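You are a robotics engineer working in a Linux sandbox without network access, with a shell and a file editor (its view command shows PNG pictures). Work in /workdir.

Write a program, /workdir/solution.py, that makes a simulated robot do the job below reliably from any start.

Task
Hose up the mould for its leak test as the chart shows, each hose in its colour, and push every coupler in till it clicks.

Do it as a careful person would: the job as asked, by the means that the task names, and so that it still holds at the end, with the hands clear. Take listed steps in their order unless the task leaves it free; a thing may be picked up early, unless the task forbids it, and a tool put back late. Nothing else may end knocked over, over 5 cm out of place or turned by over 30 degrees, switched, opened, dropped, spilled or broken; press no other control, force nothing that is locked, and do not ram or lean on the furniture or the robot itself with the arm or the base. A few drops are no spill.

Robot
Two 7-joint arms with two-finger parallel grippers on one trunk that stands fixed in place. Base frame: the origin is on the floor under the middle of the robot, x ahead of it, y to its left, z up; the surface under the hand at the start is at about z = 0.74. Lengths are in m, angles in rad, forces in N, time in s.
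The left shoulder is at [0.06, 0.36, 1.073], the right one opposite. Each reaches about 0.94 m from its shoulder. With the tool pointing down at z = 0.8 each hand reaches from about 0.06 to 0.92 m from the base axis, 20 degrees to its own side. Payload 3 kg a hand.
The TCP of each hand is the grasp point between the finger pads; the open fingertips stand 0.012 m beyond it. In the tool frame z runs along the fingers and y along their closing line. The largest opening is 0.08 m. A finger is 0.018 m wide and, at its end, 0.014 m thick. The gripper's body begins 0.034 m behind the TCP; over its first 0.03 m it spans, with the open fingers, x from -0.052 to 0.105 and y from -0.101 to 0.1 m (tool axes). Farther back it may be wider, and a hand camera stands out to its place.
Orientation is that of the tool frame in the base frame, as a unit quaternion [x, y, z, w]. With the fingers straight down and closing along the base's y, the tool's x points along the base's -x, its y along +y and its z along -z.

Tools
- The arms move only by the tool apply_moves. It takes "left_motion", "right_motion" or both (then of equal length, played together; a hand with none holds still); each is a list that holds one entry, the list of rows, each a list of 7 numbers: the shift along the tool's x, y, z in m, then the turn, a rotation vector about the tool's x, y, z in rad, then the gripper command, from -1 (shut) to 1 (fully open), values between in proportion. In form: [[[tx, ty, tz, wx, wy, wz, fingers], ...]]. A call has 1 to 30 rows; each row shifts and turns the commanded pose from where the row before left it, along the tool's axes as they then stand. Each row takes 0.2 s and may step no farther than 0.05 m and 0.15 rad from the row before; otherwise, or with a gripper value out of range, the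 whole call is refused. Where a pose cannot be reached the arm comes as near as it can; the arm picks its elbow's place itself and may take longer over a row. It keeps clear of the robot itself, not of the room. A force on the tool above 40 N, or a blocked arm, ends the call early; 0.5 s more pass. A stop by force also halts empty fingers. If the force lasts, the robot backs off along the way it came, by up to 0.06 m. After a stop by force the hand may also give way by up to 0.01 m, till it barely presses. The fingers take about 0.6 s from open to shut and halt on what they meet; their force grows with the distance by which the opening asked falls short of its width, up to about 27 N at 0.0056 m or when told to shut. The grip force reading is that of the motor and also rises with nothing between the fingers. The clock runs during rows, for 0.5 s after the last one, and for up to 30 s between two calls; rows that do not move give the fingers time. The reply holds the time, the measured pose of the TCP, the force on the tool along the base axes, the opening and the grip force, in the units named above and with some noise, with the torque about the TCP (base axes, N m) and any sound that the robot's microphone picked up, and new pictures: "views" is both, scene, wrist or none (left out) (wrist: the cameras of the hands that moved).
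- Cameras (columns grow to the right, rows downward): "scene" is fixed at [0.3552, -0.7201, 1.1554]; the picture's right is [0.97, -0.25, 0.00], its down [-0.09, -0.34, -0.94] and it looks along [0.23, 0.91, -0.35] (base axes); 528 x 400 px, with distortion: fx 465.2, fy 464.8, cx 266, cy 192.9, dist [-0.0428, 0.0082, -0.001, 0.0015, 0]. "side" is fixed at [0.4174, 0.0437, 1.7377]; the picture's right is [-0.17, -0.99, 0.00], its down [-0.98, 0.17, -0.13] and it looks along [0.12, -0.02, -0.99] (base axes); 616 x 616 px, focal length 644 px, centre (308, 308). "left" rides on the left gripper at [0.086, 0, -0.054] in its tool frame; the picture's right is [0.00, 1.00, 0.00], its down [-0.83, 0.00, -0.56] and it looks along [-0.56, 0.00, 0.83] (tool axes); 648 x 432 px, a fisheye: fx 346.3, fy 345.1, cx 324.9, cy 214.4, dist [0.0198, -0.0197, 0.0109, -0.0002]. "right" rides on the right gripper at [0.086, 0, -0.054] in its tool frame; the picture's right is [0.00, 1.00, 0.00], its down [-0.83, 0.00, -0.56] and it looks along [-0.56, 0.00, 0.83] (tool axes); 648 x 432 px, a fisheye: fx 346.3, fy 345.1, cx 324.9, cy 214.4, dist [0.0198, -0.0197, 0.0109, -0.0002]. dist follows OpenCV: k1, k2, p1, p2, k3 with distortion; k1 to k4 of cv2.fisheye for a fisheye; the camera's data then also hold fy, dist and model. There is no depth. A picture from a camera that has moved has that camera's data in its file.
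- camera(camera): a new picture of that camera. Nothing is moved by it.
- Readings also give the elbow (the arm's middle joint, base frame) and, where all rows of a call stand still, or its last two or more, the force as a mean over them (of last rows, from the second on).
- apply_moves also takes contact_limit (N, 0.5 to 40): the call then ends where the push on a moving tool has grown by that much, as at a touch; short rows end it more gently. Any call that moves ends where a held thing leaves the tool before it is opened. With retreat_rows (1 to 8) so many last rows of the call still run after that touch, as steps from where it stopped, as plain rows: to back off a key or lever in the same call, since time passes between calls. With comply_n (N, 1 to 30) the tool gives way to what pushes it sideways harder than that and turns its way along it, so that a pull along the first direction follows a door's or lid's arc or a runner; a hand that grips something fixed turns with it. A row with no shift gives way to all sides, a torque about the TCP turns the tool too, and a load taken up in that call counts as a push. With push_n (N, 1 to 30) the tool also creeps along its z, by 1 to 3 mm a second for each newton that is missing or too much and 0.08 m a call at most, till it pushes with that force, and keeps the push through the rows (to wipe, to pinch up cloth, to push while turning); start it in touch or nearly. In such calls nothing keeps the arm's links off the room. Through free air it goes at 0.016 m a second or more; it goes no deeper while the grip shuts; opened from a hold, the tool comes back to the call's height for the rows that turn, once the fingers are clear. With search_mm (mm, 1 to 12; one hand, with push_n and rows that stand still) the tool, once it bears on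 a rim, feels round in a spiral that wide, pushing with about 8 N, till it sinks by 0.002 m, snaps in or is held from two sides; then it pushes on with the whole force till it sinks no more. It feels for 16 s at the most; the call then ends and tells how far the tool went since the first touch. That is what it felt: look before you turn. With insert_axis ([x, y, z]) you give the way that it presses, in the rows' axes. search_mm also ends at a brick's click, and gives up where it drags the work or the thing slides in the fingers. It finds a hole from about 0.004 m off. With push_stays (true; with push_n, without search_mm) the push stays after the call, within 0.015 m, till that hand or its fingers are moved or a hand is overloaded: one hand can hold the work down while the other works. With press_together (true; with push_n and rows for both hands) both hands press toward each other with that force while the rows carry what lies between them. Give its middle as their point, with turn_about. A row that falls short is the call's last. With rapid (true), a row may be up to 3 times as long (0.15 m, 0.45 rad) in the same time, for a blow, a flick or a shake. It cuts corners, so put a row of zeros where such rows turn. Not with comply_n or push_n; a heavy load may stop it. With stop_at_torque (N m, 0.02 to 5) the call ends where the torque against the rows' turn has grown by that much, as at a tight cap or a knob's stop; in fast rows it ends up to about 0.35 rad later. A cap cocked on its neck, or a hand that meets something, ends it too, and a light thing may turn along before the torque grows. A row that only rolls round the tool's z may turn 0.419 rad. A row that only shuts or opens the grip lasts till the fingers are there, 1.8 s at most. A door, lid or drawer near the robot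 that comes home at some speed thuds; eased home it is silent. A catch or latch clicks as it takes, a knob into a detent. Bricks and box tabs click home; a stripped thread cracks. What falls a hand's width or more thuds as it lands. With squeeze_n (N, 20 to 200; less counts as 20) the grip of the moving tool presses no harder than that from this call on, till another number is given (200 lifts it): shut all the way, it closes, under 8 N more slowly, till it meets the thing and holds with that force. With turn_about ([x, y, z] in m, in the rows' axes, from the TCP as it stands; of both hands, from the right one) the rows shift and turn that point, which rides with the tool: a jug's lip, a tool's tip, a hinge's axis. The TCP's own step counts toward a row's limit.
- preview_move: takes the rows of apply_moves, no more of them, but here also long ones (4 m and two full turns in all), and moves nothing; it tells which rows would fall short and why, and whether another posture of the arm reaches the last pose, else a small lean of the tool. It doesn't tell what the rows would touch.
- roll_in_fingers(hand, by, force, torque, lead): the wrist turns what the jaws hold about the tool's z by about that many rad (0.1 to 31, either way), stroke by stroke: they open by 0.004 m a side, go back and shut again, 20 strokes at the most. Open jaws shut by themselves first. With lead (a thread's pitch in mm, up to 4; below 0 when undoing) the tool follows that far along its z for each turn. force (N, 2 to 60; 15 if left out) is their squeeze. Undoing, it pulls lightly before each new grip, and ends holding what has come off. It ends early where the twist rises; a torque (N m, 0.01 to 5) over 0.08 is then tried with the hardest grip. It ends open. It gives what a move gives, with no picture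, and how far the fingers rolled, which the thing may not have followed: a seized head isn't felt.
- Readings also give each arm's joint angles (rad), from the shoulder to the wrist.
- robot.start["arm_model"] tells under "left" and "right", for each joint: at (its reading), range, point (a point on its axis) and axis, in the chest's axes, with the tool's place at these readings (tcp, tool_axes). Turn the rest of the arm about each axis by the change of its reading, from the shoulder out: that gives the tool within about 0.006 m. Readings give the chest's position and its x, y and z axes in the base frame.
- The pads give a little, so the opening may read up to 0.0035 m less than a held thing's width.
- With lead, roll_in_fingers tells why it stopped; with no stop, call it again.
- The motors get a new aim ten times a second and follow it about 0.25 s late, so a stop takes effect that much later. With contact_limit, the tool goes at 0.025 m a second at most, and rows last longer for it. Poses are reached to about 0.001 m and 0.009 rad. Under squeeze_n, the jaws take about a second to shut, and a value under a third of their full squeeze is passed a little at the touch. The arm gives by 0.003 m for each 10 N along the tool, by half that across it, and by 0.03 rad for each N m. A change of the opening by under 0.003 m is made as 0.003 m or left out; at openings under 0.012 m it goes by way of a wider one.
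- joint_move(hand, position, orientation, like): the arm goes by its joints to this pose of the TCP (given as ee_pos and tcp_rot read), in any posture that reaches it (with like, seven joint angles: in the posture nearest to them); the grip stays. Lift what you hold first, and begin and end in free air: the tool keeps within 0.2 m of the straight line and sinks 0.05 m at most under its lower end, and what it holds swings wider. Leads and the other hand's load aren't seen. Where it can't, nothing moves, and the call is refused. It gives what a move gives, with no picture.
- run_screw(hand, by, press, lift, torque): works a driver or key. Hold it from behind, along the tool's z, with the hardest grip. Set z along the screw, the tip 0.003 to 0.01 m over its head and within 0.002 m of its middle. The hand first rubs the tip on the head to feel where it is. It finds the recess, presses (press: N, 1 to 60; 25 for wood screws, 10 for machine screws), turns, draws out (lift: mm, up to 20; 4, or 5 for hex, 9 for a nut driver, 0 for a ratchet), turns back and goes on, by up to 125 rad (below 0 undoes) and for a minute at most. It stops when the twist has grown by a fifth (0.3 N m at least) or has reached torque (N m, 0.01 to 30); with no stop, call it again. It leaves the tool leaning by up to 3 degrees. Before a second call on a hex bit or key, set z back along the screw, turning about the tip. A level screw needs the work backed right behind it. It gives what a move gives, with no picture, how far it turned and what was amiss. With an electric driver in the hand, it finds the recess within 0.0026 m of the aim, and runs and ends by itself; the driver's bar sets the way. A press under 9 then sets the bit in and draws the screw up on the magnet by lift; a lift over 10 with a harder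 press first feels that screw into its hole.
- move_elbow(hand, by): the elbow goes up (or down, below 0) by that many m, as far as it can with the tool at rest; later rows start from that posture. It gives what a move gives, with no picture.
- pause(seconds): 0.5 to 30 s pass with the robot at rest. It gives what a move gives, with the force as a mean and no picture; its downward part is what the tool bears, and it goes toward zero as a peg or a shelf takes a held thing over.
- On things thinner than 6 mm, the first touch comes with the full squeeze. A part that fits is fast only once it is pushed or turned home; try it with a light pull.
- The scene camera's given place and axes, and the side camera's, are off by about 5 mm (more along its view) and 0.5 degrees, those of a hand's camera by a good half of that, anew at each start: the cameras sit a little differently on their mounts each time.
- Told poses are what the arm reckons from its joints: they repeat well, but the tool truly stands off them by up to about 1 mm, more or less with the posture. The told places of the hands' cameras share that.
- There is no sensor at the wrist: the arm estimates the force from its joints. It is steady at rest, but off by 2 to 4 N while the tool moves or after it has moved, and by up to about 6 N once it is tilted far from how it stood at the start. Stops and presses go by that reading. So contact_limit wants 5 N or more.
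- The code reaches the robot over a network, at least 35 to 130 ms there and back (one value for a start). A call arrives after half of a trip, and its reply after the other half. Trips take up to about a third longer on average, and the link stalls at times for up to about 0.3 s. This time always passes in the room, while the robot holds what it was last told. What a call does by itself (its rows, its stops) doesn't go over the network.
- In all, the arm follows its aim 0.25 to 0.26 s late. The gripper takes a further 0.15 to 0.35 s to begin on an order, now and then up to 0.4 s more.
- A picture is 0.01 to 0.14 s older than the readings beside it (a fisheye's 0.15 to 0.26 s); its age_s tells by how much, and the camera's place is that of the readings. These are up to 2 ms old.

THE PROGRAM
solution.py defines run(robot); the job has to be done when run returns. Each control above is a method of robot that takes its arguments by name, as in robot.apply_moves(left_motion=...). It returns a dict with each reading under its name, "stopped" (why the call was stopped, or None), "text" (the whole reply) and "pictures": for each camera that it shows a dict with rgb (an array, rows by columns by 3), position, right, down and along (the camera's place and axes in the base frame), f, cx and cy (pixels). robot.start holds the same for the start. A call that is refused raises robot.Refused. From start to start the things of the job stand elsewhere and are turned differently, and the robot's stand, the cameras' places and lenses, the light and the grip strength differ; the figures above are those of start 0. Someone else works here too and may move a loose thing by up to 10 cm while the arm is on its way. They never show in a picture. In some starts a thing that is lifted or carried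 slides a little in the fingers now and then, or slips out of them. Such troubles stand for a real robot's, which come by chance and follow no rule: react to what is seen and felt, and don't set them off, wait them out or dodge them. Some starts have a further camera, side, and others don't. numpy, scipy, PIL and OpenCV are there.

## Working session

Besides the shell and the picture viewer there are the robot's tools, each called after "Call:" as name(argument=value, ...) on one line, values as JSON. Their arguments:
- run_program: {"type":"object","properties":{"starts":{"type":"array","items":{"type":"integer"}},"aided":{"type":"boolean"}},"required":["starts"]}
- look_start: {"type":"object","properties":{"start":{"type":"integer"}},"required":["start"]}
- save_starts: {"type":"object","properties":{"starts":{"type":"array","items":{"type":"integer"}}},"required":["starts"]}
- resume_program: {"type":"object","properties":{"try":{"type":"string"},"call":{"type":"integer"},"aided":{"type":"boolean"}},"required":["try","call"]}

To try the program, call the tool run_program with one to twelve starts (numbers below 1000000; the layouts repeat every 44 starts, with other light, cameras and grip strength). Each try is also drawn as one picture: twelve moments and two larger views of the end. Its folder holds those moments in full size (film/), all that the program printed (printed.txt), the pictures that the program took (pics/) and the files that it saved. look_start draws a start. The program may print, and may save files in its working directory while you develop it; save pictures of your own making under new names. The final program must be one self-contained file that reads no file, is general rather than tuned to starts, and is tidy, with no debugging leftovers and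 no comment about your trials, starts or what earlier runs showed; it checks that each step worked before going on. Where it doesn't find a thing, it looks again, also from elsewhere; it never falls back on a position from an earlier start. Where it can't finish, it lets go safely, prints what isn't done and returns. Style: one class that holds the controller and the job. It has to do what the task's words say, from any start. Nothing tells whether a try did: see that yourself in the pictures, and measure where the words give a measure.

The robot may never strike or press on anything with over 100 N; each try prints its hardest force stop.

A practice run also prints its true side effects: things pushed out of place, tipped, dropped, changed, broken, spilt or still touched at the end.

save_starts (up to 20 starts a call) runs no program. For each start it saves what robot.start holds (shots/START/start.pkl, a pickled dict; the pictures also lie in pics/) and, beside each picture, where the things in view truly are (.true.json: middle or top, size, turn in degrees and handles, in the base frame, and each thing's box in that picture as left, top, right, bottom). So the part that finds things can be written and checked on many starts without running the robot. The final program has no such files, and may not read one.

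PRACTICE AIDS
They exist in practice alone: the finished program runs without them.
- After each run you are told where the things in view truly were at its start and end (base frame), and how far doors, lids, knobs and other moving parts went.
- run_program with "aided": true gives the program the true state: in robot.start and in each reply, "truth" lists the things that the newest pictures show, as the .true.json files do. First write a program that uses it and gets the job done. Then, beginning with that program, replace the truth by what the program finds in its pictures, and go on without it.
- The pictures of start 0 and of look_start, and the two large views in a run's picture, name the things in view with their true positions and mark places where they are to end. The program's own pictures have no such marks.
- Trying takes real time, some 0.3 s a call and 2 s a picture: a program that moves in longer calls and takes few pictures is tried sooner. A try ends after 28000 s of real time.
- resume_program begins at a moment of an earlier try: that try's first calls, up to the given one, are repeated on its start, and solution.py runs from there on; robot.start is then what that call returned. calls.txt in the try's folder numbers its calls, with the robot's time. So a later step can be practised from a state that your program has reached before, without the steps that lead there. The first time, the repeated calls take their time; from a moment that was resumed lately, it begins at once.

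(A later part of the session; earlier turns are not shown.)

```bash
cd /workdir && ls && wc -l src/*.py dev/*.py && cat src/00_head.py src/10_init.py src/20_move.py
```

```text
dev
pics
runs
shots
solution.py
src
start0
tmp
    97 src/00_head.py
    12 src/10_init.py
    83 src/20_move.py
    55 src/30_camera.py
   126 src/40_rig.py
   177 src/50_see.py
    83 src/60_plan.py
   153 src/70_act.py
   158 src/80_job.py
    45 dev/ba.py
    31 dev/base.py
     6 dev/build.py
    22 dev/e1.py
    13 dev/e2.py
    39 dev/e3.py
    52 dev/e4.py
    36 dev/e5.py
    21 dev/e6.py
    22 dev/e7.py
     8 dev/e8.py
   944 dev/job.py
    42 dev/lib.py
    13 dev/m1.py
     9 dev/m2.py
    35 dev/rec.py
    39 dev/rig.py
    57 dev/spy.py
    12 dev/t_cal.py
    34 dev/t_see.py
  2424 total
"""Hose up the mould for its leak test.

All planning is done in the rig frame: its origin lies on the table in the plane of the port faces,
x points into the blocks, y to the left and z up. Lengths are in m, angles in rad, forces in N.
"""
from collections import Counter
from itertools import product
from types import SimpleNamespace

import cv2
import numpy as np
from scipy.optimize import least_squares
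from scipy.spatial import cKDTree
from scipy.spatial.transform import Rotation

# The chart's hoses in the order of work, from right to left. Each is plugged into its first port, and
# its loose end is laid down at `wait`, clear of the hoses before it, to be taken to the second port.
# Till its turn comes a hose belongs in its `lane`, with its first end at `spot`, where no plugged
# hose will cover it. `lift` is the height at which its first end is carried.
CHART = tuple(SimpleNamespace(colour=colour, first=first, second=second, wait=wait, lane=lane, spot=spot, lift=lift)
              for colour, first, second, wait, lane, spot, lift in (
                  ("black", "D", "E", -0.225, (-0.31, -0.105), -0.165, 0.15),
                  ("red", "F", "OUT 2", -0.08, (-0.122, 0.01), -0.095, 0.15),
                  ("blue", "C", "IN 2", 0.03, (-0.022, 0.115), 0.005, 0.15),
                  ("blue", "A", "IN 1", 0.11, (0.04, 0.235), 0.175, 0.15),
                  ("red", "OUT 1", "B", 0.14, (0.222, 0.36), 0.25, 0.33)))

# The rig: place of each port along the faces, and the blocks as (right end, left end, height).
PORTS = {"A": 0.21, "B": 0.14, "IN 1": 0.07, "OUT 1": 0.03, "IN 2": -0.01, "OUT 2": -0.05,
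         "C": -0.115, "D": -0.155, "E": -0.195, "F": -0.235}
PORT_HEIGHT = 0.042
LABEL_HEIGHT = 0.068
BLOCKS = ((0.11, 0.24, 0.09), (-0.07, 0.09, 0.076), (-0.26, -0.09, 0.09))
TABLE_LEVEL = 0.74

# A coupler, along its axis from its middle toward its tip.
REAR, SLEEVE_REAR, SLEEVE_FRONT, COLLAR_FRONT, TIP = -0.028, -0.018, 0.004, 0.012, 0.028
SLEEVE_RADIUS, FERRULE_RADIUS, NIPPLE_RADIUS, HOSE_RADIUS = 0.008, 0.005, 0.004, 0.0033

HOSE_LENGTH, TRACE_STEP = 0.336, 0.007
SEATED = -0.013
HANGING_GAP = 0.06
CLEAR_GRASP = 2.2
COLOURS = ("red", "blue", "black")

# Spots on and around a coupler: place along it, distance from its axis (both in mm), angle from the
# side that faces the camera, and how much the hose's colour and brass there speak for a coupler.
COUPLER_SPOTS = np.array(
    [(s, r, a, w, 0) for s in (-15, -9, -3, 1) for a in (-90, 90) for r, w in ((6.3, 1), (9.7, -0.7))]
    + [(s, 7.8, a, w, -w) for s, w in ((2.3, 0.7), (5.8, -0.7)) for a in (-50, 0, 50)]
    + [(-16, 8, -50, 1, 0), (-16, 8, 50, 1, 0), (-22, 5, 0, -1, 0), (-25, 5, 0, -1, 0), (-32, 0, 0, 1, 0)]
    + [(s, r, a, 0, w) for s in (7, 10) for a in (-90, 90) for r, w in ((5.5, 1), (9, -0.7))]
    + [(s, r, a, 0, w) for s in (19, 23) for a in (-90, 90) for r, w in ((2.3, 1), (5.8, -0.7))]
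    + [(16, 0, 0, 0, 1), (25.5, 0, 0, 0, 1), (30.5, 0, 0, 0, -1)]) * [0.001, 0.001, np.pi / 180, 1, 1]

HANDS = {"left": 1.0, "right": -1.0}
CAMERA_IN_TOOL = np.array([0.086, 0.0, -0.054])
CAMERA_DIP = 0.974
SHOULDER = np.array([0.06, 0.36, 1.073])
GRASP_HEIGHT, CARRY_HEIGHT = 0.0155, 0.075

# Points on the outline of a hand and its camera, in tool axes.
HAND_OUTLINE = np.array(
    [(x, y, z) for x, z in ((0.021, -0.037), (0.026, -0.055), (0.029, -0.07), (0.032, -0.085))
     for x in (-x, x) for y in np.linspace(-0.107, 0.107, 15)]
    + [(x, y, z) for x, z in ((-0.0525, -0.0455), (-0.04, -0.0455), (-0.0525, -0.06), (0.04, -0.045),
                              (0.055, -0.047), (0.07, -0.05), (0.088, -0.049), (0.099, -0.056), (0.109, -0.064))
       for y in (-0.016, 0.0, 0.016)])
X, Y, Z = np.eye(3)


def turn(vector):
    return Rotation.from_rotvec(vector).as_matrix()


def unit(vectors):
    return vectors / (np.linalg.norm(vectors, axis=-1, keepdims=True) + 1e-12)


def ramp(values, low, high):
    return np.clip((values - low) / (high - low), 0.0, 1.0)


def heading(yaw, pitch=0.0):
    """Unit vectors with that yaw that rise by that pitch."""
    yaw, pitch = np.broadcast_arrays(yaw, pitch)
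    return np.stack([np.cos(yaw) * np.cos(pitch), np.sin(yaw) * np.cos(pitch), np.sin(pitch)], -1)


def tool_axes(yaw=0.0, tilt=0.0, roll=0.0):
    """Axes of a tool that points down, its camera behind it and its fingertips tilted forward."""
    return turn(yaw * Z) @ turn(roll * X) @ turn(-tilt * Y) @ np.diag([-1.0, 1.0, -1.0])


class HoseJob:
    """Controls both arms and does the job."""

    def __init__(self, robot):
        self.robot = robot
        self.reading = dict(robot.start)
        self.opening = {hand: 0.08 for hand in HANDS}
        self.frame = {hand: (TABLE_LEVEL * Z, np.eye(3)) for hand in HANDS}
        self.mount = {hand: np.zeros(6) for hand in HANDS}
        self.heard = ""
        self.clicked = set()
        self.tries = Counter()
        self.snags = []
        self.aim = {hand: self.base_pose(hand) for hand in HANDS}

    # ------------------------------------------------------------------ moving

    def base_pose(self, hand):
        return (np.array(self.reading[hand + "_ee_pos"], float),
                Rotation.from_quat(self.reading[hand + "_tcp_rot"]).as_matrix())

    def pose(self, hand):
        """Measured place and axes of the tool in the rig frame."""
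        (origin, axes), (place, tool) = self.frame[hand], self.base_pose(hand)
        return (place - origin) @ axes, axes.T @ tool

    def force(self, hand):
        return np.array(self.reading[hand + "_wrist_force"], float) @ self.frame[hand][1]

    def width(self, hand):
        return self.reading[hand + "_grip_width"]

    def send(self, hand, rows, **options):
        """Plays rows of (shift, turn) with the hand's present opening and keeps track of its aim."""
        fingers = float(np.clip(self.opening[hand] / 0.04 - 1.0, -1.0, 1.0))
        motion = [[[*map(float, row), fingers] for row in rows]]
        reply = self.robot.apply_moves(**{hand + "_motion": motion}, **options)
        self.reading.update(reply)
        self.heard += str(reply.get("heard") or "")
        place, tool = self.aim[hand]
        for row in np.array(rows, float):
            place, tool = place + tool @ row[:3], tool @ turn(row[3:])
        self.aim[hand] = place, tool
        if reply["stopped"] or "push_n" in options:
            self.aim[hand] = self.base_pose(hand)
        return reply

    def rows_to(self, hand, way, step):
        """Rows that take the hand's aim through the poses of a way given in the rig frame."""
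        (origin, axes), (place, tool) = self.frame[hand], self.aim[hand]
        rows = []
        for goal, goal_tool in way:
            shift = origin + axes @ goal - place
            spin = Rotation.from_matrix(tool.T @ axes @ goal_tool).as_rotvec()
            count = int(np.ceil(max(np.linalg.norm(shift) / step,
                                    np.linalg.norm(spin) / min(0.14, 7 * step), 1e-9)))
            for _ in range(count):
                rows.append([*(shift @ tool / count), *(spin / count)])
                tool = tool @ turn(spin / count)
            place = place + shift
        return rows

    def move(self, hand, way, step=0.045, rest=0, **options):
        """Goes through the poses of a way; the reply tells whether something stopped it."""
        rows = self.rows_to(hand, way, step) + [[0.0] * 6] * rest
        views = options.pop("views", "none")
        for first in range(0, len(rows), 30):
            last = first + 30 >= len(rows)
            reply = self.send(hand, rows[first:first + 30], views=views if last else "none", **options)
            if reply["stopped"]:
                break
        return reply

    def free_move(self, hand, way, **options):
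        """A move that begins in free air, where the hand stands on its aim."""
        (place, tool), (aim, aim_tool) = self.base_pose(hand), self.aim[hand]
        if np.linalg.norm(place - aim) > 0.002 or Rotation.from_matrix(tool.T @ aim_tool).magnitude() > 0.02:
            self.aim[hand] = place, tool
        return self.move(hand, way, **options)

    def set_fingers(self, hand, opening, **options):
        self.opening[hand] = opening
        return self.send(hand, [[0.0] * 6], **options)

    def hand_for(self, y):
        """The hand on whose side of the robot a place along the rig lies."""
        origin, axes = self.frame["left"]
        return "left" if (origin + y * axes[:, 1])[1] > 0 else "right"

    def park(self, hand):
        """Takes the hand up and out to its own side."""
        origin, axes = self.frame[hand]
        place, tool = self.pose(hand)
        spot = (np.array([0.45, HANDS[hand] * 0.42, TABLE_LEVEL + 0.28]) - origin) @ axes
        if np.linalg.norm(place - spot) > 0.03:
            raised = np.array([place[0], place[1], max(place[2], 0.15)])
            self.free_move(hand, [(raised, tool), (spot, tool_axes())])
```

```bash
cd /workdir && cat src/30_camera.py src/40_rig.py
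```

```text
    # ------------------------------------------------------------------ cameras

    def look(self, hand, eye, target, yaw=0.0, roll=0.0):
        """Takes a picture with the hand's camera at the eye point, dipped toward the target."""
        sight = np.subtract(target, eye)
        dip = np.arctan2(-sight[2], sight @ heading(yaw))
        tool = tool_axes(yaw, CAMERA_DIP - dip, roll)
        reply = self.free_move(hand, [(eye - tool @ CAMERA_IN_TOOL, tool)], rest=2, views="wrist")
        return self.view(hand, reply)

    def view(self, hand, reply):
        """The hand's picture in a reply, with its colour maps."""
        picture = reply["pictures"][hand]
        told = np.array([picture["right"], picture["down"], picture["along"]], float).T
        smooth = cv2.GaussianBlur(picture["rgb"].astype(np.float32), (0, 0), 0.6)
        logs = np.log(smooth + 8.0)
        warm, cold = logs[..., 0] - logs[..., 1], logs[..., 2] - logs[..., 1]
        view = SimpleNamespace(
            hand=hand, picture=picture, smooth=smooth, opening=self.width(hand),
            warm=warm - np.median(warm), cold=cold - np.median(cold),
            told=(np.array(picture["position"], float), Rotation.from_matrix(told).as_matrix()))
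        return self.place_view(view, self.mount[hand], self.frame[hand])

    @staticmethod
    def place_view(view, mount, frame):
        """Sets the camera's pose in the rig frame from its told pose and its error on the mount."""
        (place, axes), (origin, rig) = view.told, frame
        view.eye = (place + axes @ mount[:3] - origin) @ rig
        view.axes = rig.T @ axes @ turn(mount[3:])
        return view

    @staticmethod
    def project(view, points):
        """Columns and rows of points in a fisheye picture, and the pixels that a metre spans there."""
        lens = view.picture
        local = (points - view.eye) @ view.axes
        across = np.hypot(local[..., 0], local[..., 1]) + 1e-12
        angle = np.minimum(np.arctan2(across, local[..., 2]), 1.4)
        k1, k2, k3, k4 = lens["dist"]
        square = angle * angle
        gain = angle * (1 + square * (k1 + square * (k2 + square * (k3 + square * k4)))) / across
        return (lens["cx"] + lens["f"] * gain * local[..., 0], lens["cy"] + lens["fy"] * gain * local[..., 1],
                lens["f"] / np.hypot(across, local[..., 2]))

    @staticmethod
    def pixels(image, columns, rows, outside=0.0):
        """Values of an image at pixel places of any shape."""
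        count, pad = columns.size, -columns.size % 512
        places = [np.pad(v.ravel().astype(np.float32), (0, pad)).reshape(-1, 512) for v in (columns, rows)]
        values = cv2.remap(image, *places, cv2.INTER_LINEAR, borderValue=(outside,) * 4)
        return values.reshape(count + pad, -1)[:count].reshape(columns.shape + image.shape[2:])

    def sample(self, view, image, points, outside=0.0):
        return self.pixels(image, *self.project(view, points)[:2], outside)

    # ------------------------------------------------------------------ finding the rig

    def rough_rig(self, views):
        """The rig's frame from the manifold's coloured labels and the brass rings, within a centimetre."""
        cell = 0.002
        ahead, aside = np.meshgrid(np.arange(0.45, 1.0, cell), np.arange(-0.55, 0.55, cell), indexing="ij")
        grid = np.stack([ahead, aside, 0 * ahead], -1)
        around = heading(np.pi / 2, np.arange(8) * np.pi / 4)
        rings = blue = red = 0.0
        for view in views:
            ring, outer = (np.array([self.sample(view, -view.cold, grid + PORT_HEIGHT * Z + radius * way)
                                     for way in around]) for radius in (0.0068, 0.014))
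            middle = self.sample(view, -view.cold, grid + PORT_HEIGHT * Z)
            rise = np.sort(ring, 0)[:5].mean(0) - np.maximum(middle, np.sort(outer, 0)[4:].mean(0))
            rings = np.maximum(rings, np.clip(rise / 0.15, 0, 1))
            labels = grid + LABEL_HEIGHT * Z
            blue = np.maximum(blue, np.clip(self.sample(view, view.cold - view.warm, labels) / 0.5, 0, 1))
            red = np.maximum(red, np.clip(self.sample(view, view.warm, labels) / 0.4 - 0.5, 0, 1))
        rings = cv2.GaussianBlur(cv2.dilate(rings, np.ones((7, 7), np.uint8)), (0, 0), 1.5)
        labels = cv2.blur(blue - red, (13, 13))
        marks = [(rings, 1.0, offset) for offset in PORTS.values()]
        marks += [(labels, 3.0 if name.startswith("IN") else -3.0, offset)
                  for name, offset in PORTS.items() if name.startswith(("IN", "OUT"))]
        best = None
        for yaw in np.radians(np.arange(-30.0, 30.5)):
            score = sum(weight * cv2.warpAffine(
                image, np.float32([[1, 0, -offset * np.cos(yaw) / cell], [0, 1, offset * np.sin(yaw) / cell]]),
                image.shape[::-1]) for image, weight, offset in marks)
            peak = np.unravel_index(score.argmax(), score.shape)
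            if best is None or score[peak] > best[0]:
                best = score[peak], grid[peak] + TABLE_LEVEL * Z, turn(yaw * Z)
        return best[1:]

    def spot_port(self, view, name, reach):
        """Pixel of a port's middle if its ring shows within reach of where it should be, else None."""
        cell, half = 0.0004, 28
        middle = np.array([0.0, PORTS[name], PORT_HEIGHT])
        if unit(middle - view.eye)[0] < 0.45:
            return None
        steps = np.arange(-half - int(reach / cell), half + int(reach / cell) + 1) * cell
        patch = middle + steps[None, :, None] * Y + steps[:, None, None] * Z
        columns, rows, _ = self.project(view, patch)
        if np.isnan(self.pixels(view.cold, columns, rows, np.nan)).any():
            return None
        radius = np.hypot(*np.mgrid[-half:half + 1, -half:half + 1]) * cell
        ring = cv2.GaussianBlur(((radius > 0.005) & (radius < 0.009)).astype(np.float32), (0, 0), 1.5)
        bore = cv2.GaussianBlur((radius > 0.0045).astype(np.float32), (0, 0), 1.5)
        ring_match = cv2.matchTemplate(self.pixels(-view.cold, columns, rows), ring, cv2.TM_CCOEFF_NORMED)
        bore_match = cv2.matchTemplate(self.pixels(view.smooth[..., 0], columns, rows), bore, cv2.TM_CCOEFF_NORMED)
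        score = ring_match + bore_match
        row, column = np.unravel_index(score.argmax(), score.shape)
        if min(row, column) == 0 or max(row, column) == len(score) - 1:
            return None
        if ring_match[row, column] < 0.6 or bore_match[row, column] < 0.5:
            return None
        found = patch[row + half, column + half].copy()
        for axis, (low, top, high) in ((1, score[row, column - 1:column + 2]), (2, score[row - 1:row + 2, column])):
            found[axis] += cell * 0.5 * (low - high) / (low - 2 * top + high)
        return np.array(self.project(view, found)[:2])

    def fit_rig(self, hand, views):
        """Fits the rig's frame and the camera's error on its mount to the ports; tells how many fit."""
        def frame_of(values):
            return values[:3], turn(values[3:6])

        def misses(values):
            found = []
            for view, ports, seen in sightings:
                self.place_view(view, values[6:], frame_of(values))
                found.append(np.stack(self.project(view, ports)[:2], -1) - seen)
            return np.concatenate(found)

        def residuals(values):
            level = [(values[2] - TABLE_LEVEL) / 0.003, values[3] / 0.002, values[4] / 0.0002]
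            return np.r_[misses(values).ravel(), level, values[6:9] / 0.006, values[9:] / 0.008]

        origin, axes = self.frame[hand]
        values = np.r_[origin, Rotation.from_matrix(axes).as_rotvec(), self.mount[hand]]
        for reach in (0.016, 0.005):
            sightings = []
            for view in views:
                self.place_view(view, values[6:], frame_of(values))
                seen = {name: self.spot_port(view, name, reach) for name in PORTS}
                names = [name for name in PORTS if seen[name] is not None]
                if names:
                    sightings.append((view, np.array([[0.0, PORTS[name], PORT_HEIGHT] for name in names]),
                                      np.array([seen[name] for name in names])))
            if not sightings:
                return 0
            values = least_squares(residuals, values, loss="soft_l1", x_scale=0.001).x
        self.frame[hand], self.mount[hand] = frame_of(values), values[6:]
        return int((np.linalg.norm(misses(values), axis=1) < 1.5).sum())

    def find_rig(self):
        """Finds the rig with both hands' cameras and calibrates each of them on its ports."""
        for back, height, aside in ((0.40, 0.26, 0.2), (0.46, 0.32, 0.25), (0.34, 0.24, 0.3)):
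            views = []
            for hand, side in HANDS.items():
                self.frame[hand], self.mount[hand] = (TABLE_LEVEL * Z, np.eye(3)), np.zeros(6)
                eye = np.array([back, side * aside, height])
                views.append(self.look(hand, eye, [back + 0.3, eye[1], PORT_HEIGHT]))
            self.frame = dict.fromkeys(HANDS, self.rough_rig(views))
            self.park("right")
            if all(self.calibrate(hand) for hand in HANDS):
                return True
        return False

    def calibrate(self, hand):
        """Looks at the ports from several sides; true if the fit explains enough of them."""
        origin, axes = self.frame[hand]
        middle = HANDS[hand] * 0.12 - 0.5 * (origin @ axes)[1]
        views, fitting = [], 0
        for back, aside, height, yaw, roll, aim in (
                (0.19, 0.0, 0.22, 0.0, 0.0, 0.04), (0.16, 0.1, 0.19, -0.55, 0.0, 0.04),
                (0.17, 0.0, 0.20, 0.0, -0.4, 0.04), (0.17, 0.0, 0.14, 0.0, 0.0, 0.04),
                (0.17, 0.0, 0.20, 0.0, 0.4, 0.04), (0.16, -0.1, 0.19, 0.55, 0.0, 0.04),
                (0.15, 0.0, 0.19, 0.0, 0.0, -0.02)):
            eye = np.array([-back, middle + aside, height])
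            views.append(self.look(hand, eye, [0.0, middle, aim], yaw, roll))
            if len(views) in (2, 7):
                fitting = self.fit_rig(hand, views)
                if fitting < 2 * len(views):
                    break
        self.park(hand)
        return fitting >= 14
```

```bash
cd /workdir && cat src/50_see.py src/60_plan.py
```

```text
    # ------------------------------------------------------------------ seeing hoses and couplers

    @staticmethod
    def add_shares(view):
        """Adds each pixel's share of each colour, its depth inside that colour and whether it is seen."""
        bright = cv2.morphologyEx(view.smooth.max(-1), cv2.MORPH_OPEN, np.ones((5, 5), np.uint8))
        around = cv2.blur(cv2.medianBlur(np.uint8(view.smooth.mean(-1)), 91), (15, 15)) + 1.0
        red = ramp(view.warm + 0.4 * view.cold, 0.2, 0.65)
        blue = ramp(view.cold - view.warm, 0.25, 0.7)
        brass = ramp(-view.cold - 0.35 * np.maximum(view.warm, 0), 0.12, 0.4)
        black = ramp(bright / around - view.cold, 0.62, 0.34) * np.clip(1 - 2 * (red + blue + brass), 0, 1)
        rows, columns = np.indices(bright.shape)
        seen = (rows < 304) | (np.abs(columns - view.picture["cx"]) < 1600 * view.opening - 25)
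        seen &= rows < 400
        view.seen = np.float32(seen * ramp(np.abs(columns - view.picture["cx"]), 350, 150))
        shares = np.float32(np.dstack([red, blue, black, brass]))
        view.shares = shares * view.seen[..., None]
        view.depths = np.dstack([cv2.distanceTransform(inside, cv2.DIST_L2, 5)
                                 - cv2.distanceTransform(1 - inside, cv2.DIST_L2, 5) - inside + 0.5
                                 for inside in np.uint8(shares.transpose(2, 0, 1) > 0.5)]).astype(np.float32)
        return view

    @staticmethod
    def nearest(views, y):
        return sorted(views, key=lambda view: abs(view.eye[1] - y))[:5]

    def likeness(self, views, poses, colour):
        """How well couplers of a colour at poses of (x, y, z, yaw, pitch) fit the pictures, up to 1."""
        along, out, angle, coloured, brassy = COUPLER_SPOTS.T
        middles, axes = poses[:, None, :3], heading(poses[:, None, 3], poses[:, None, 4])
        channel, wanted = COLOURS.index(colour), np.maximum(coloured, 0) + np.maximum(brassy, 0)
        total, count = 0.0, 0.3 * wanted.sum()
        for view in views:
            side = unit(np.cross(axes, view.eye - middles))
            spots = (middles + along[:, None] * axes + (out * np.sin(angle))[:, None] * side
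                     + (out * np.cos(angle))[:, None] * np.cross(side, axes))
            columns, rows, _ = self.project(view, spots)
            outside = spots[..., 0] < 0
            shares = self.pixels(view.shares, columns, rows) * outside[..., None]
            covered = np.delete(shares[..., :3], channel, -1).max(-1)
            total = total + shares[..., channel] @ coloured + shares[..., 3] @ brassy + 0.3 * covered @ wanted
            count = count + (self.pixels(view.seen, columns, rows) * outside) @ wanted
        return total / count

    def fit_coupler(self, views, pose, colour, spread=(0.003, 0.003, 0.003, 0.12, 0.12)):
        """The coupler that fits the pictures best near a pose."""
        random, spread, views = np.random.default_rng(0), np.array(spread), self.nearest(views, pose[1])
        for _ in range(9):
            tried = pose + random.normal(size=(120, 5)) * spread
            lowest = SLEEVE_RADIUS + 0.005 * np.abs(tried[:, 4])
            tried[:, 2] = np.maximum(tried[:, 2], lowest)
            score = self.likeness(views, tried, colour)
            score -= 0.1 * np.abs(tried[:, 4]) + 6 * np.minimum(tried[:, 2] - lowest, 0.003)
            best = tried[np.argsort(-score)[:14]]
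            pose, spread = best.mean(0), 0.35 * spread + 0.75 * best.std(0)
        return SimpleNamespace(colour=colour, pose=pose, middle=pose[:3], yaw=pose[3], axis=heading(*pose[3:]),
                               score=self.likeness(views, pose[None], colour)[0], port=None, mate=None)

    def loose_couplers(self, views):
        """The couplers that lie on the table or on each other, found by their brass."""
        grid = np.mgrid[-0.32:-0.002:0.003, -0.35:0.36:0.003, 0.008:0.033:0.008].reshape(3, -1).T
        brass, seen = 0.0, 0.5
        for view in views:
            columns, rows, _ = self.project(view, grid)
            brass = brass + self.pixels(view.shares[..., 3].copy(), columns, rows)
            seen = seen + self.pixels(view.seen, columns, rows)
        share = brass / seen - 4 * (grid[:, 2] - SLEEVE_RADIUS)
        seeds = []
        for spot in grid[share > 0.45][np.argsort(-share[share > 0.45])]:
            if all(np.linalg.norm((spot - seed) * [1, 1, 0.6]) > 0.005 for seed in seeds):
                seeds.append(spot)
        yaws = np.linspace(-np.pi, np.pi, 28, endpoint=False)
        poses = np.array([[*(seed - along * heading(yaw)), yaw, 0.0]
                          for seed in seeds[:250] for yaw in yaws for along in (0.008, 0.021)]).reshape(-1, 5)
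        if len(poses) == 0:
            return []
        fits = []
        for colour in COLOURS:
            score = self.likeness(views, poses, colour)
            while score.max() > 0.3:
                pose = poses[score.argmax()]
                fits.append(self.fit_coupler(views, pose, colour))
                for taken in (pose, fits[-1].pose):
                    score[np.linalg.norm(poses[:, :2] - taken[:2], axis=1) < 0.011] = 0.0
        return fits

    def port_coupler(self, views, name):
        """The coupler that best fits what shows in line with a port."""
        poses = np.array([[x, PORTS[name], PORT_HEIGHT, 0.0, 0.0] for x in np.arange(-0.026, -0.008, 0.001)])
        scores = {colour: self.likeness(views, poses, colour) for colour in COLOURS}
        colour = max(COLOURS, key=lambda key: scores[key].max())
        coupler = self.fit_coupler(views, poses[scores[colour].argmax()], colour, (0.001, 0.0, 0.0, 0.0, 0.0))
        coupler.port = name
        return coupler

    def find_couplers(self, views):
        """All couplers that the pictures show."""
        fits = self.loose_couplers(views) + [self.port_coupler(views, name) for name in PORTS]
        couplers = []
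        for fit in sorted(fits, key=lambda fit: -fit.score - 0.2 * bool(fit.port)):
            collar = fit.middle + 0.008 * fit.axis
            if fit.score > 0.42 and all(
                    np.linalg.norm(((other.middle + along * other.axis) - collar) * [1, 1, 0.5]) > 0.011
                    for other in couplers for along in (-0.006, 0.008)):
                couplers.append(fit)
        return couplers

    def hose_likeness(self, views, points, colour):
        """How well the middle of a hose of a colour at these points fits the pictures, up to 1."""
        channel, total, count = COLOURS.index(colour), 0.0, 0.3
        for view in views:
            columns, rows, scale = self.project(view, points)
            depths, seen = self.pixels(view.depths, columns, rows), self.pixels(view.seen, columns, rows)
            fit = np.clip(depths[:, channel] / (scale * HOSE_RADIUS), -1.5, 0.9)
            total = total + seen * np.where(depths.max(1) > 0, np.maximum(fit, 0.1), fit)
            count = count + seen
        return total / count

    def trace(self, views, coupler, others):
        """Follows the hose from a coupler; gives its likeliest course and the best one to each other."""
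        step = TRACE_STEP
        bends = np.array([(yaw, pitch) for yaw in (0, -0.1, 0.1, -0.24, 0.24, -0.45, 0.45)
                          for pitch in (0, -0.14, 0.14)])
        courses = (coupler.middle + REAR * coupler.axis)[None, None]
        ways, scores = np.array([[coupler.yaw + np.pi, -coupler.pose[4]]]), np.zeros(1)
        arrivals, likeliest = {}, None
        for count in range(1, int(1.1 * HOSE_LENGTH / step)):
            parents = np.repeat(np.arange(len(ways)), len(bends))
            bend = np.tile(bends, (len(ways), 1))
            ways = ways[parents] + bend
            points = courses[parents, -1] + step * heading(*ways.T)
            ways[points[:, 2] < HOSE_RADIUS, 1] = 0.0
            points[:, 2] = np.maximum(points[:, 2], HOSE_RADIUS)
            scores = (scores[parents] + self.hose_likeness(views, points, coupler.colour)
                      - bend ** 2 @ [2.0, 4.0] - 0.4 * ways[:, 1] ** 2 - 1.5 * points[:, 2])
            order = np.argsort(-scores)
            cells = np.floor(np.c_[points / [0.003, 0.003, 0.004], ways / [0.25, 0.3]]) @ 101.0 ** np.arange(5)
            kept = order[np.sort(np.unique(cells[order], return_index=True)[1])[:260]]
            courses = np.concatenate([courses[parents[kept]], points[kept, None]], 1)
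            ways, scores = ways[kept], scores[kept]
            if count * step <= HOSE_LENGTH:
                likeliest = courses[0]
            for index, other in enumerate(others):
                miss = np.linalg.norm(courses[:, -1] - other.middle - REAR * other.axis, axis=1)
                merit = (scores / count - 12 * miss - 4 * abs(count * step - HOSE_LENGTH)
                         - 0.5 * (1 - heading(*ways.T) @ other.axis))
                if merit.max() > arrivals.get(index, (0.0,))[0]:
                    arrivals[index] = merit.max(), courses[merit.argmax()]
        return likeliest, arrivals

    def read_scene(self, views):
        """The couplers in the pictures, each with the course of its hose and, if found, its mate."""
        views = [self.add_shares(view) for view in views]
        couplers, links = self.find_couplers(views), []
        for coupler in couplers:
            others = [other for other in couplers if other is not coupler and other.colour == coupler.colour]
            coupler.course, arrivals = self.trace(self.nearest(views, coupler.middle[1]), coupler, others)
            links += [(merit, coupler, others[index], course) for index, (merit, course) in arrivals.items()]
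        for merit, coupler, other, course in sorted(links, key=lambda link: -link[0]):
            if coupler.mate is None and other.mate is None:
                coupler.mate, coupler.course, coupler.merit = other, course, merit
                other.mate, other.course, other.merit = coupler, course[::-1], merit
        return couplers

    def survey(self, askew=0):
        """Looks over the whole table with both hands; each value of askew gives other viewpoints."""
        views, offset = [], 0.04 * np.sin(2.0 * askew)
        for hand, side in HANDS.items():
            self.opening[hand] = 0.08
            places = [(y + offset, (index + askew) % 2) for index, y in enumerate(np.arange(-0.26, 0.32, 0.08))]
            for y, far in places[::-int(side)]:
                if self.hand_for(y) == hand:
                    eye, dip = ((-0.25, y, 0.29), 1.19) if far else ((-0.16, y, 0.22), 1.17)
                    views.append(self.look(hand, np.array(eye), eye + heading(0.0, -dip)))
            self.park(hand)
        return self.read_scene(views)

    # ------------------------------------------------------------------ choosing a grasp

    @staticmethod
    def beads(coupler):
        """A coupler and its share of the hose as balls: place, radius, stiffness, distance from its middle."""
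        along = np.arange(TIP - 0.002, REAR, -0.004)
        radii = np.select([along > COLLAR_FRONT, along > SLEEVE_REAR], [NIPPLE_RADIUS, SLEEVE_RADIUS], FERRULE_RADIUS)
        course = coupler.course[:len(coupler.course) // 2 + 1] if coupler.mate else coupler.course
        steps = np.arange(0, len(course) - 0.9, 0.5)
        hose = np.array([np.interp(steps, np.arange(len(course)), values) for values in course.T]).T
        places = np.r_[coupler.middle + along[:, None] * coupler.axis, hose]
        behind = np.r_[-along, -REAR + TRACE_STEP * steps]
        stiffness = 150 * (0.059 / np.maximum(behind + REAR, 0.018)) ** 3 if coupler.port else 0 * behind
        return np.c_[places, np.r_[radii, HOSE_RADIUS + 0 * steps], np.maximum(stiffness, 60), behind]

    def strain(self, hand, place, tool):
        """Grows from 0 to 1 as a pose of the tool nears the end of the arm's reach."""
        origin, axes = self.frame[hand]
        flange = origin + axes @ (place - 0.207 * tool[:, 2])
        return ramp(np.linalg.norm(flange - SHOULDER * [1, HANDS[hand], 1]), 0.775, 0.805)

    def plan_grasp(self, hand, coupler, scene, behind=(0.009, 0.012, 0.006), port=None):
        """The grasp at one of these distances behind a coupler's middle that has the least in its way."""
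        own = self.beads(coupler)
        others = [self.beads(other) for other in scene if other is not coupler] + self.snags
        best = SimpleNamespace(cost=np.inf)
        for rank, distance in enumerate(behind):
            if distance > own[-3, 5]:
                break
            front, point, rear = (np.array([np.interp(distance + shift, own[:, 5], values) for values in own[:, :3].T])
                                  for shift in (-0.006, 0.0, 0.006))
            yaw = np.arctan2(*(front - rear)[1::-1])
            balls = np.concatenate([own] + others)
            held = np.arange(len(balls)) < len(own)
            held &= np.abs(balls[:, 5] - distance) < 0.03
            near = np.linalg.norm(balls[:, :3] - point, axis=1) < 0.14
            for skew, tilt in product((0, -0.14, 0.14, -0.28, 0.28, -0.42, 0.42), (0.35, 0.24, 0.44)):
                tool = tool_axes(yaw + skew, tilt + np.clip(coupler.pose[4], -0.1, 0.1) * (distance < 0.02))
                place = point + 0.007 * Z
                place[2] = max(place[2], GRASP_HEIGHT)
                cost = 0.9 * abs(skew) + abs(tilt - 0.35) + 0.04 * rank + 4 * self.strain(hand, place, tool)
                if port:
                    cost += 4 * self.strain(hand, np.array([-0.023, PORTS[port], 0.05]), tool_axes(0.0, tilt))
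                if cost < best.cost:
                    grasp = self.fit_fingers(place, tool, balls[near], held[near])
                    if cost + grasp.cost < best.cost:
                        best = grasp
                        best.cost += cost
                        best.hand, best.coupler, best.behind = hand, coupler, distance
        return best

    @staticmethod
    def fit_fingers(place, tool, balls, held):
        """The best opening, sideways offset and slant of the way in for a tool that grasps at a place."""
        outline = place + HAND_OUTLINE @ tool.T
        for right, left, height in BLOCKS:
            if np.any((outline[:, 0] > -0.002) & (outline[:, 2] < height + 0.002)
                      & (outline[:, 1] > right - 0.012) & (outline[:, 1] < left + 0.012)):
                return SimpleNamespace(cost=np.inf)
        gaps = cKDTree(outline).query(balls[:, :3])[0] - balls[:, 3]
        brushing = 100 * np.maximum(0.004 - gaps, 0).max()
        local = (balls[:, :3] - place) @ tool
        close = (np.abs(local[:, 0]) < 0.014 + balls[:, 3]) & (local[:, 2] < 0.012 + balls[:, 3])
        (x, y, z), radii, stiffness, held = local[close].T, balls[close, 3], balls[close, 4], held[close]
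        options = np.array(list(product((0.03, 0.025, 0.021, 0.038), (0, -0.003, 0.003, -0.006, 0.006),
                                        (0, -0.012, 0.012))))
        opening, offset, slant = options.T[..., None]
        beside = np.abs(x) - 0.009
        passing = np.abs(y - offset - slant * ramp(0.012 - z, 0.014, 0.028))
        across = np.abs(passing - opening / 2 - 0.007) - 0.007
        gaps = (np.hypot(np.maximum(across, 0), np.maximum(beside, 0)) + np.minimum(np.maximum(across, beside), 0)
                - radii)
        landing = 400 * np.maximum(np.where(held, 0.004, 0.003) - gaps, 0) * np.where(held, 0.6, 1)
        level = ramp(beside - radii, 0.002, -0.001) * ~held
        pinching = 4.0 * level * (passing < opening / 2 + 0.007)
        outer = opening / 2 + 0.014 + 0.012 * ramp(z, 0.003, -0.035)
        pushing = level * stiffness * np.maximum(outer + radii - np.abs(y - offset), 0) / 7
        costs = (np.maximum(landing, pinching).max(1, initial=0) + pushing.max(1, initial=0)
                 + np.abs(options - [0.03, 0, 0]) @ [8, 40, 20])
        opening, offset, slant = options[costs.argmin()]
        return SimpleNamespace(cost=costs.min() + brushing, place=place + offset * tool[:, 1], tool=tool,
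                               opening=opening, slant=slant * tool[:, 1])
```

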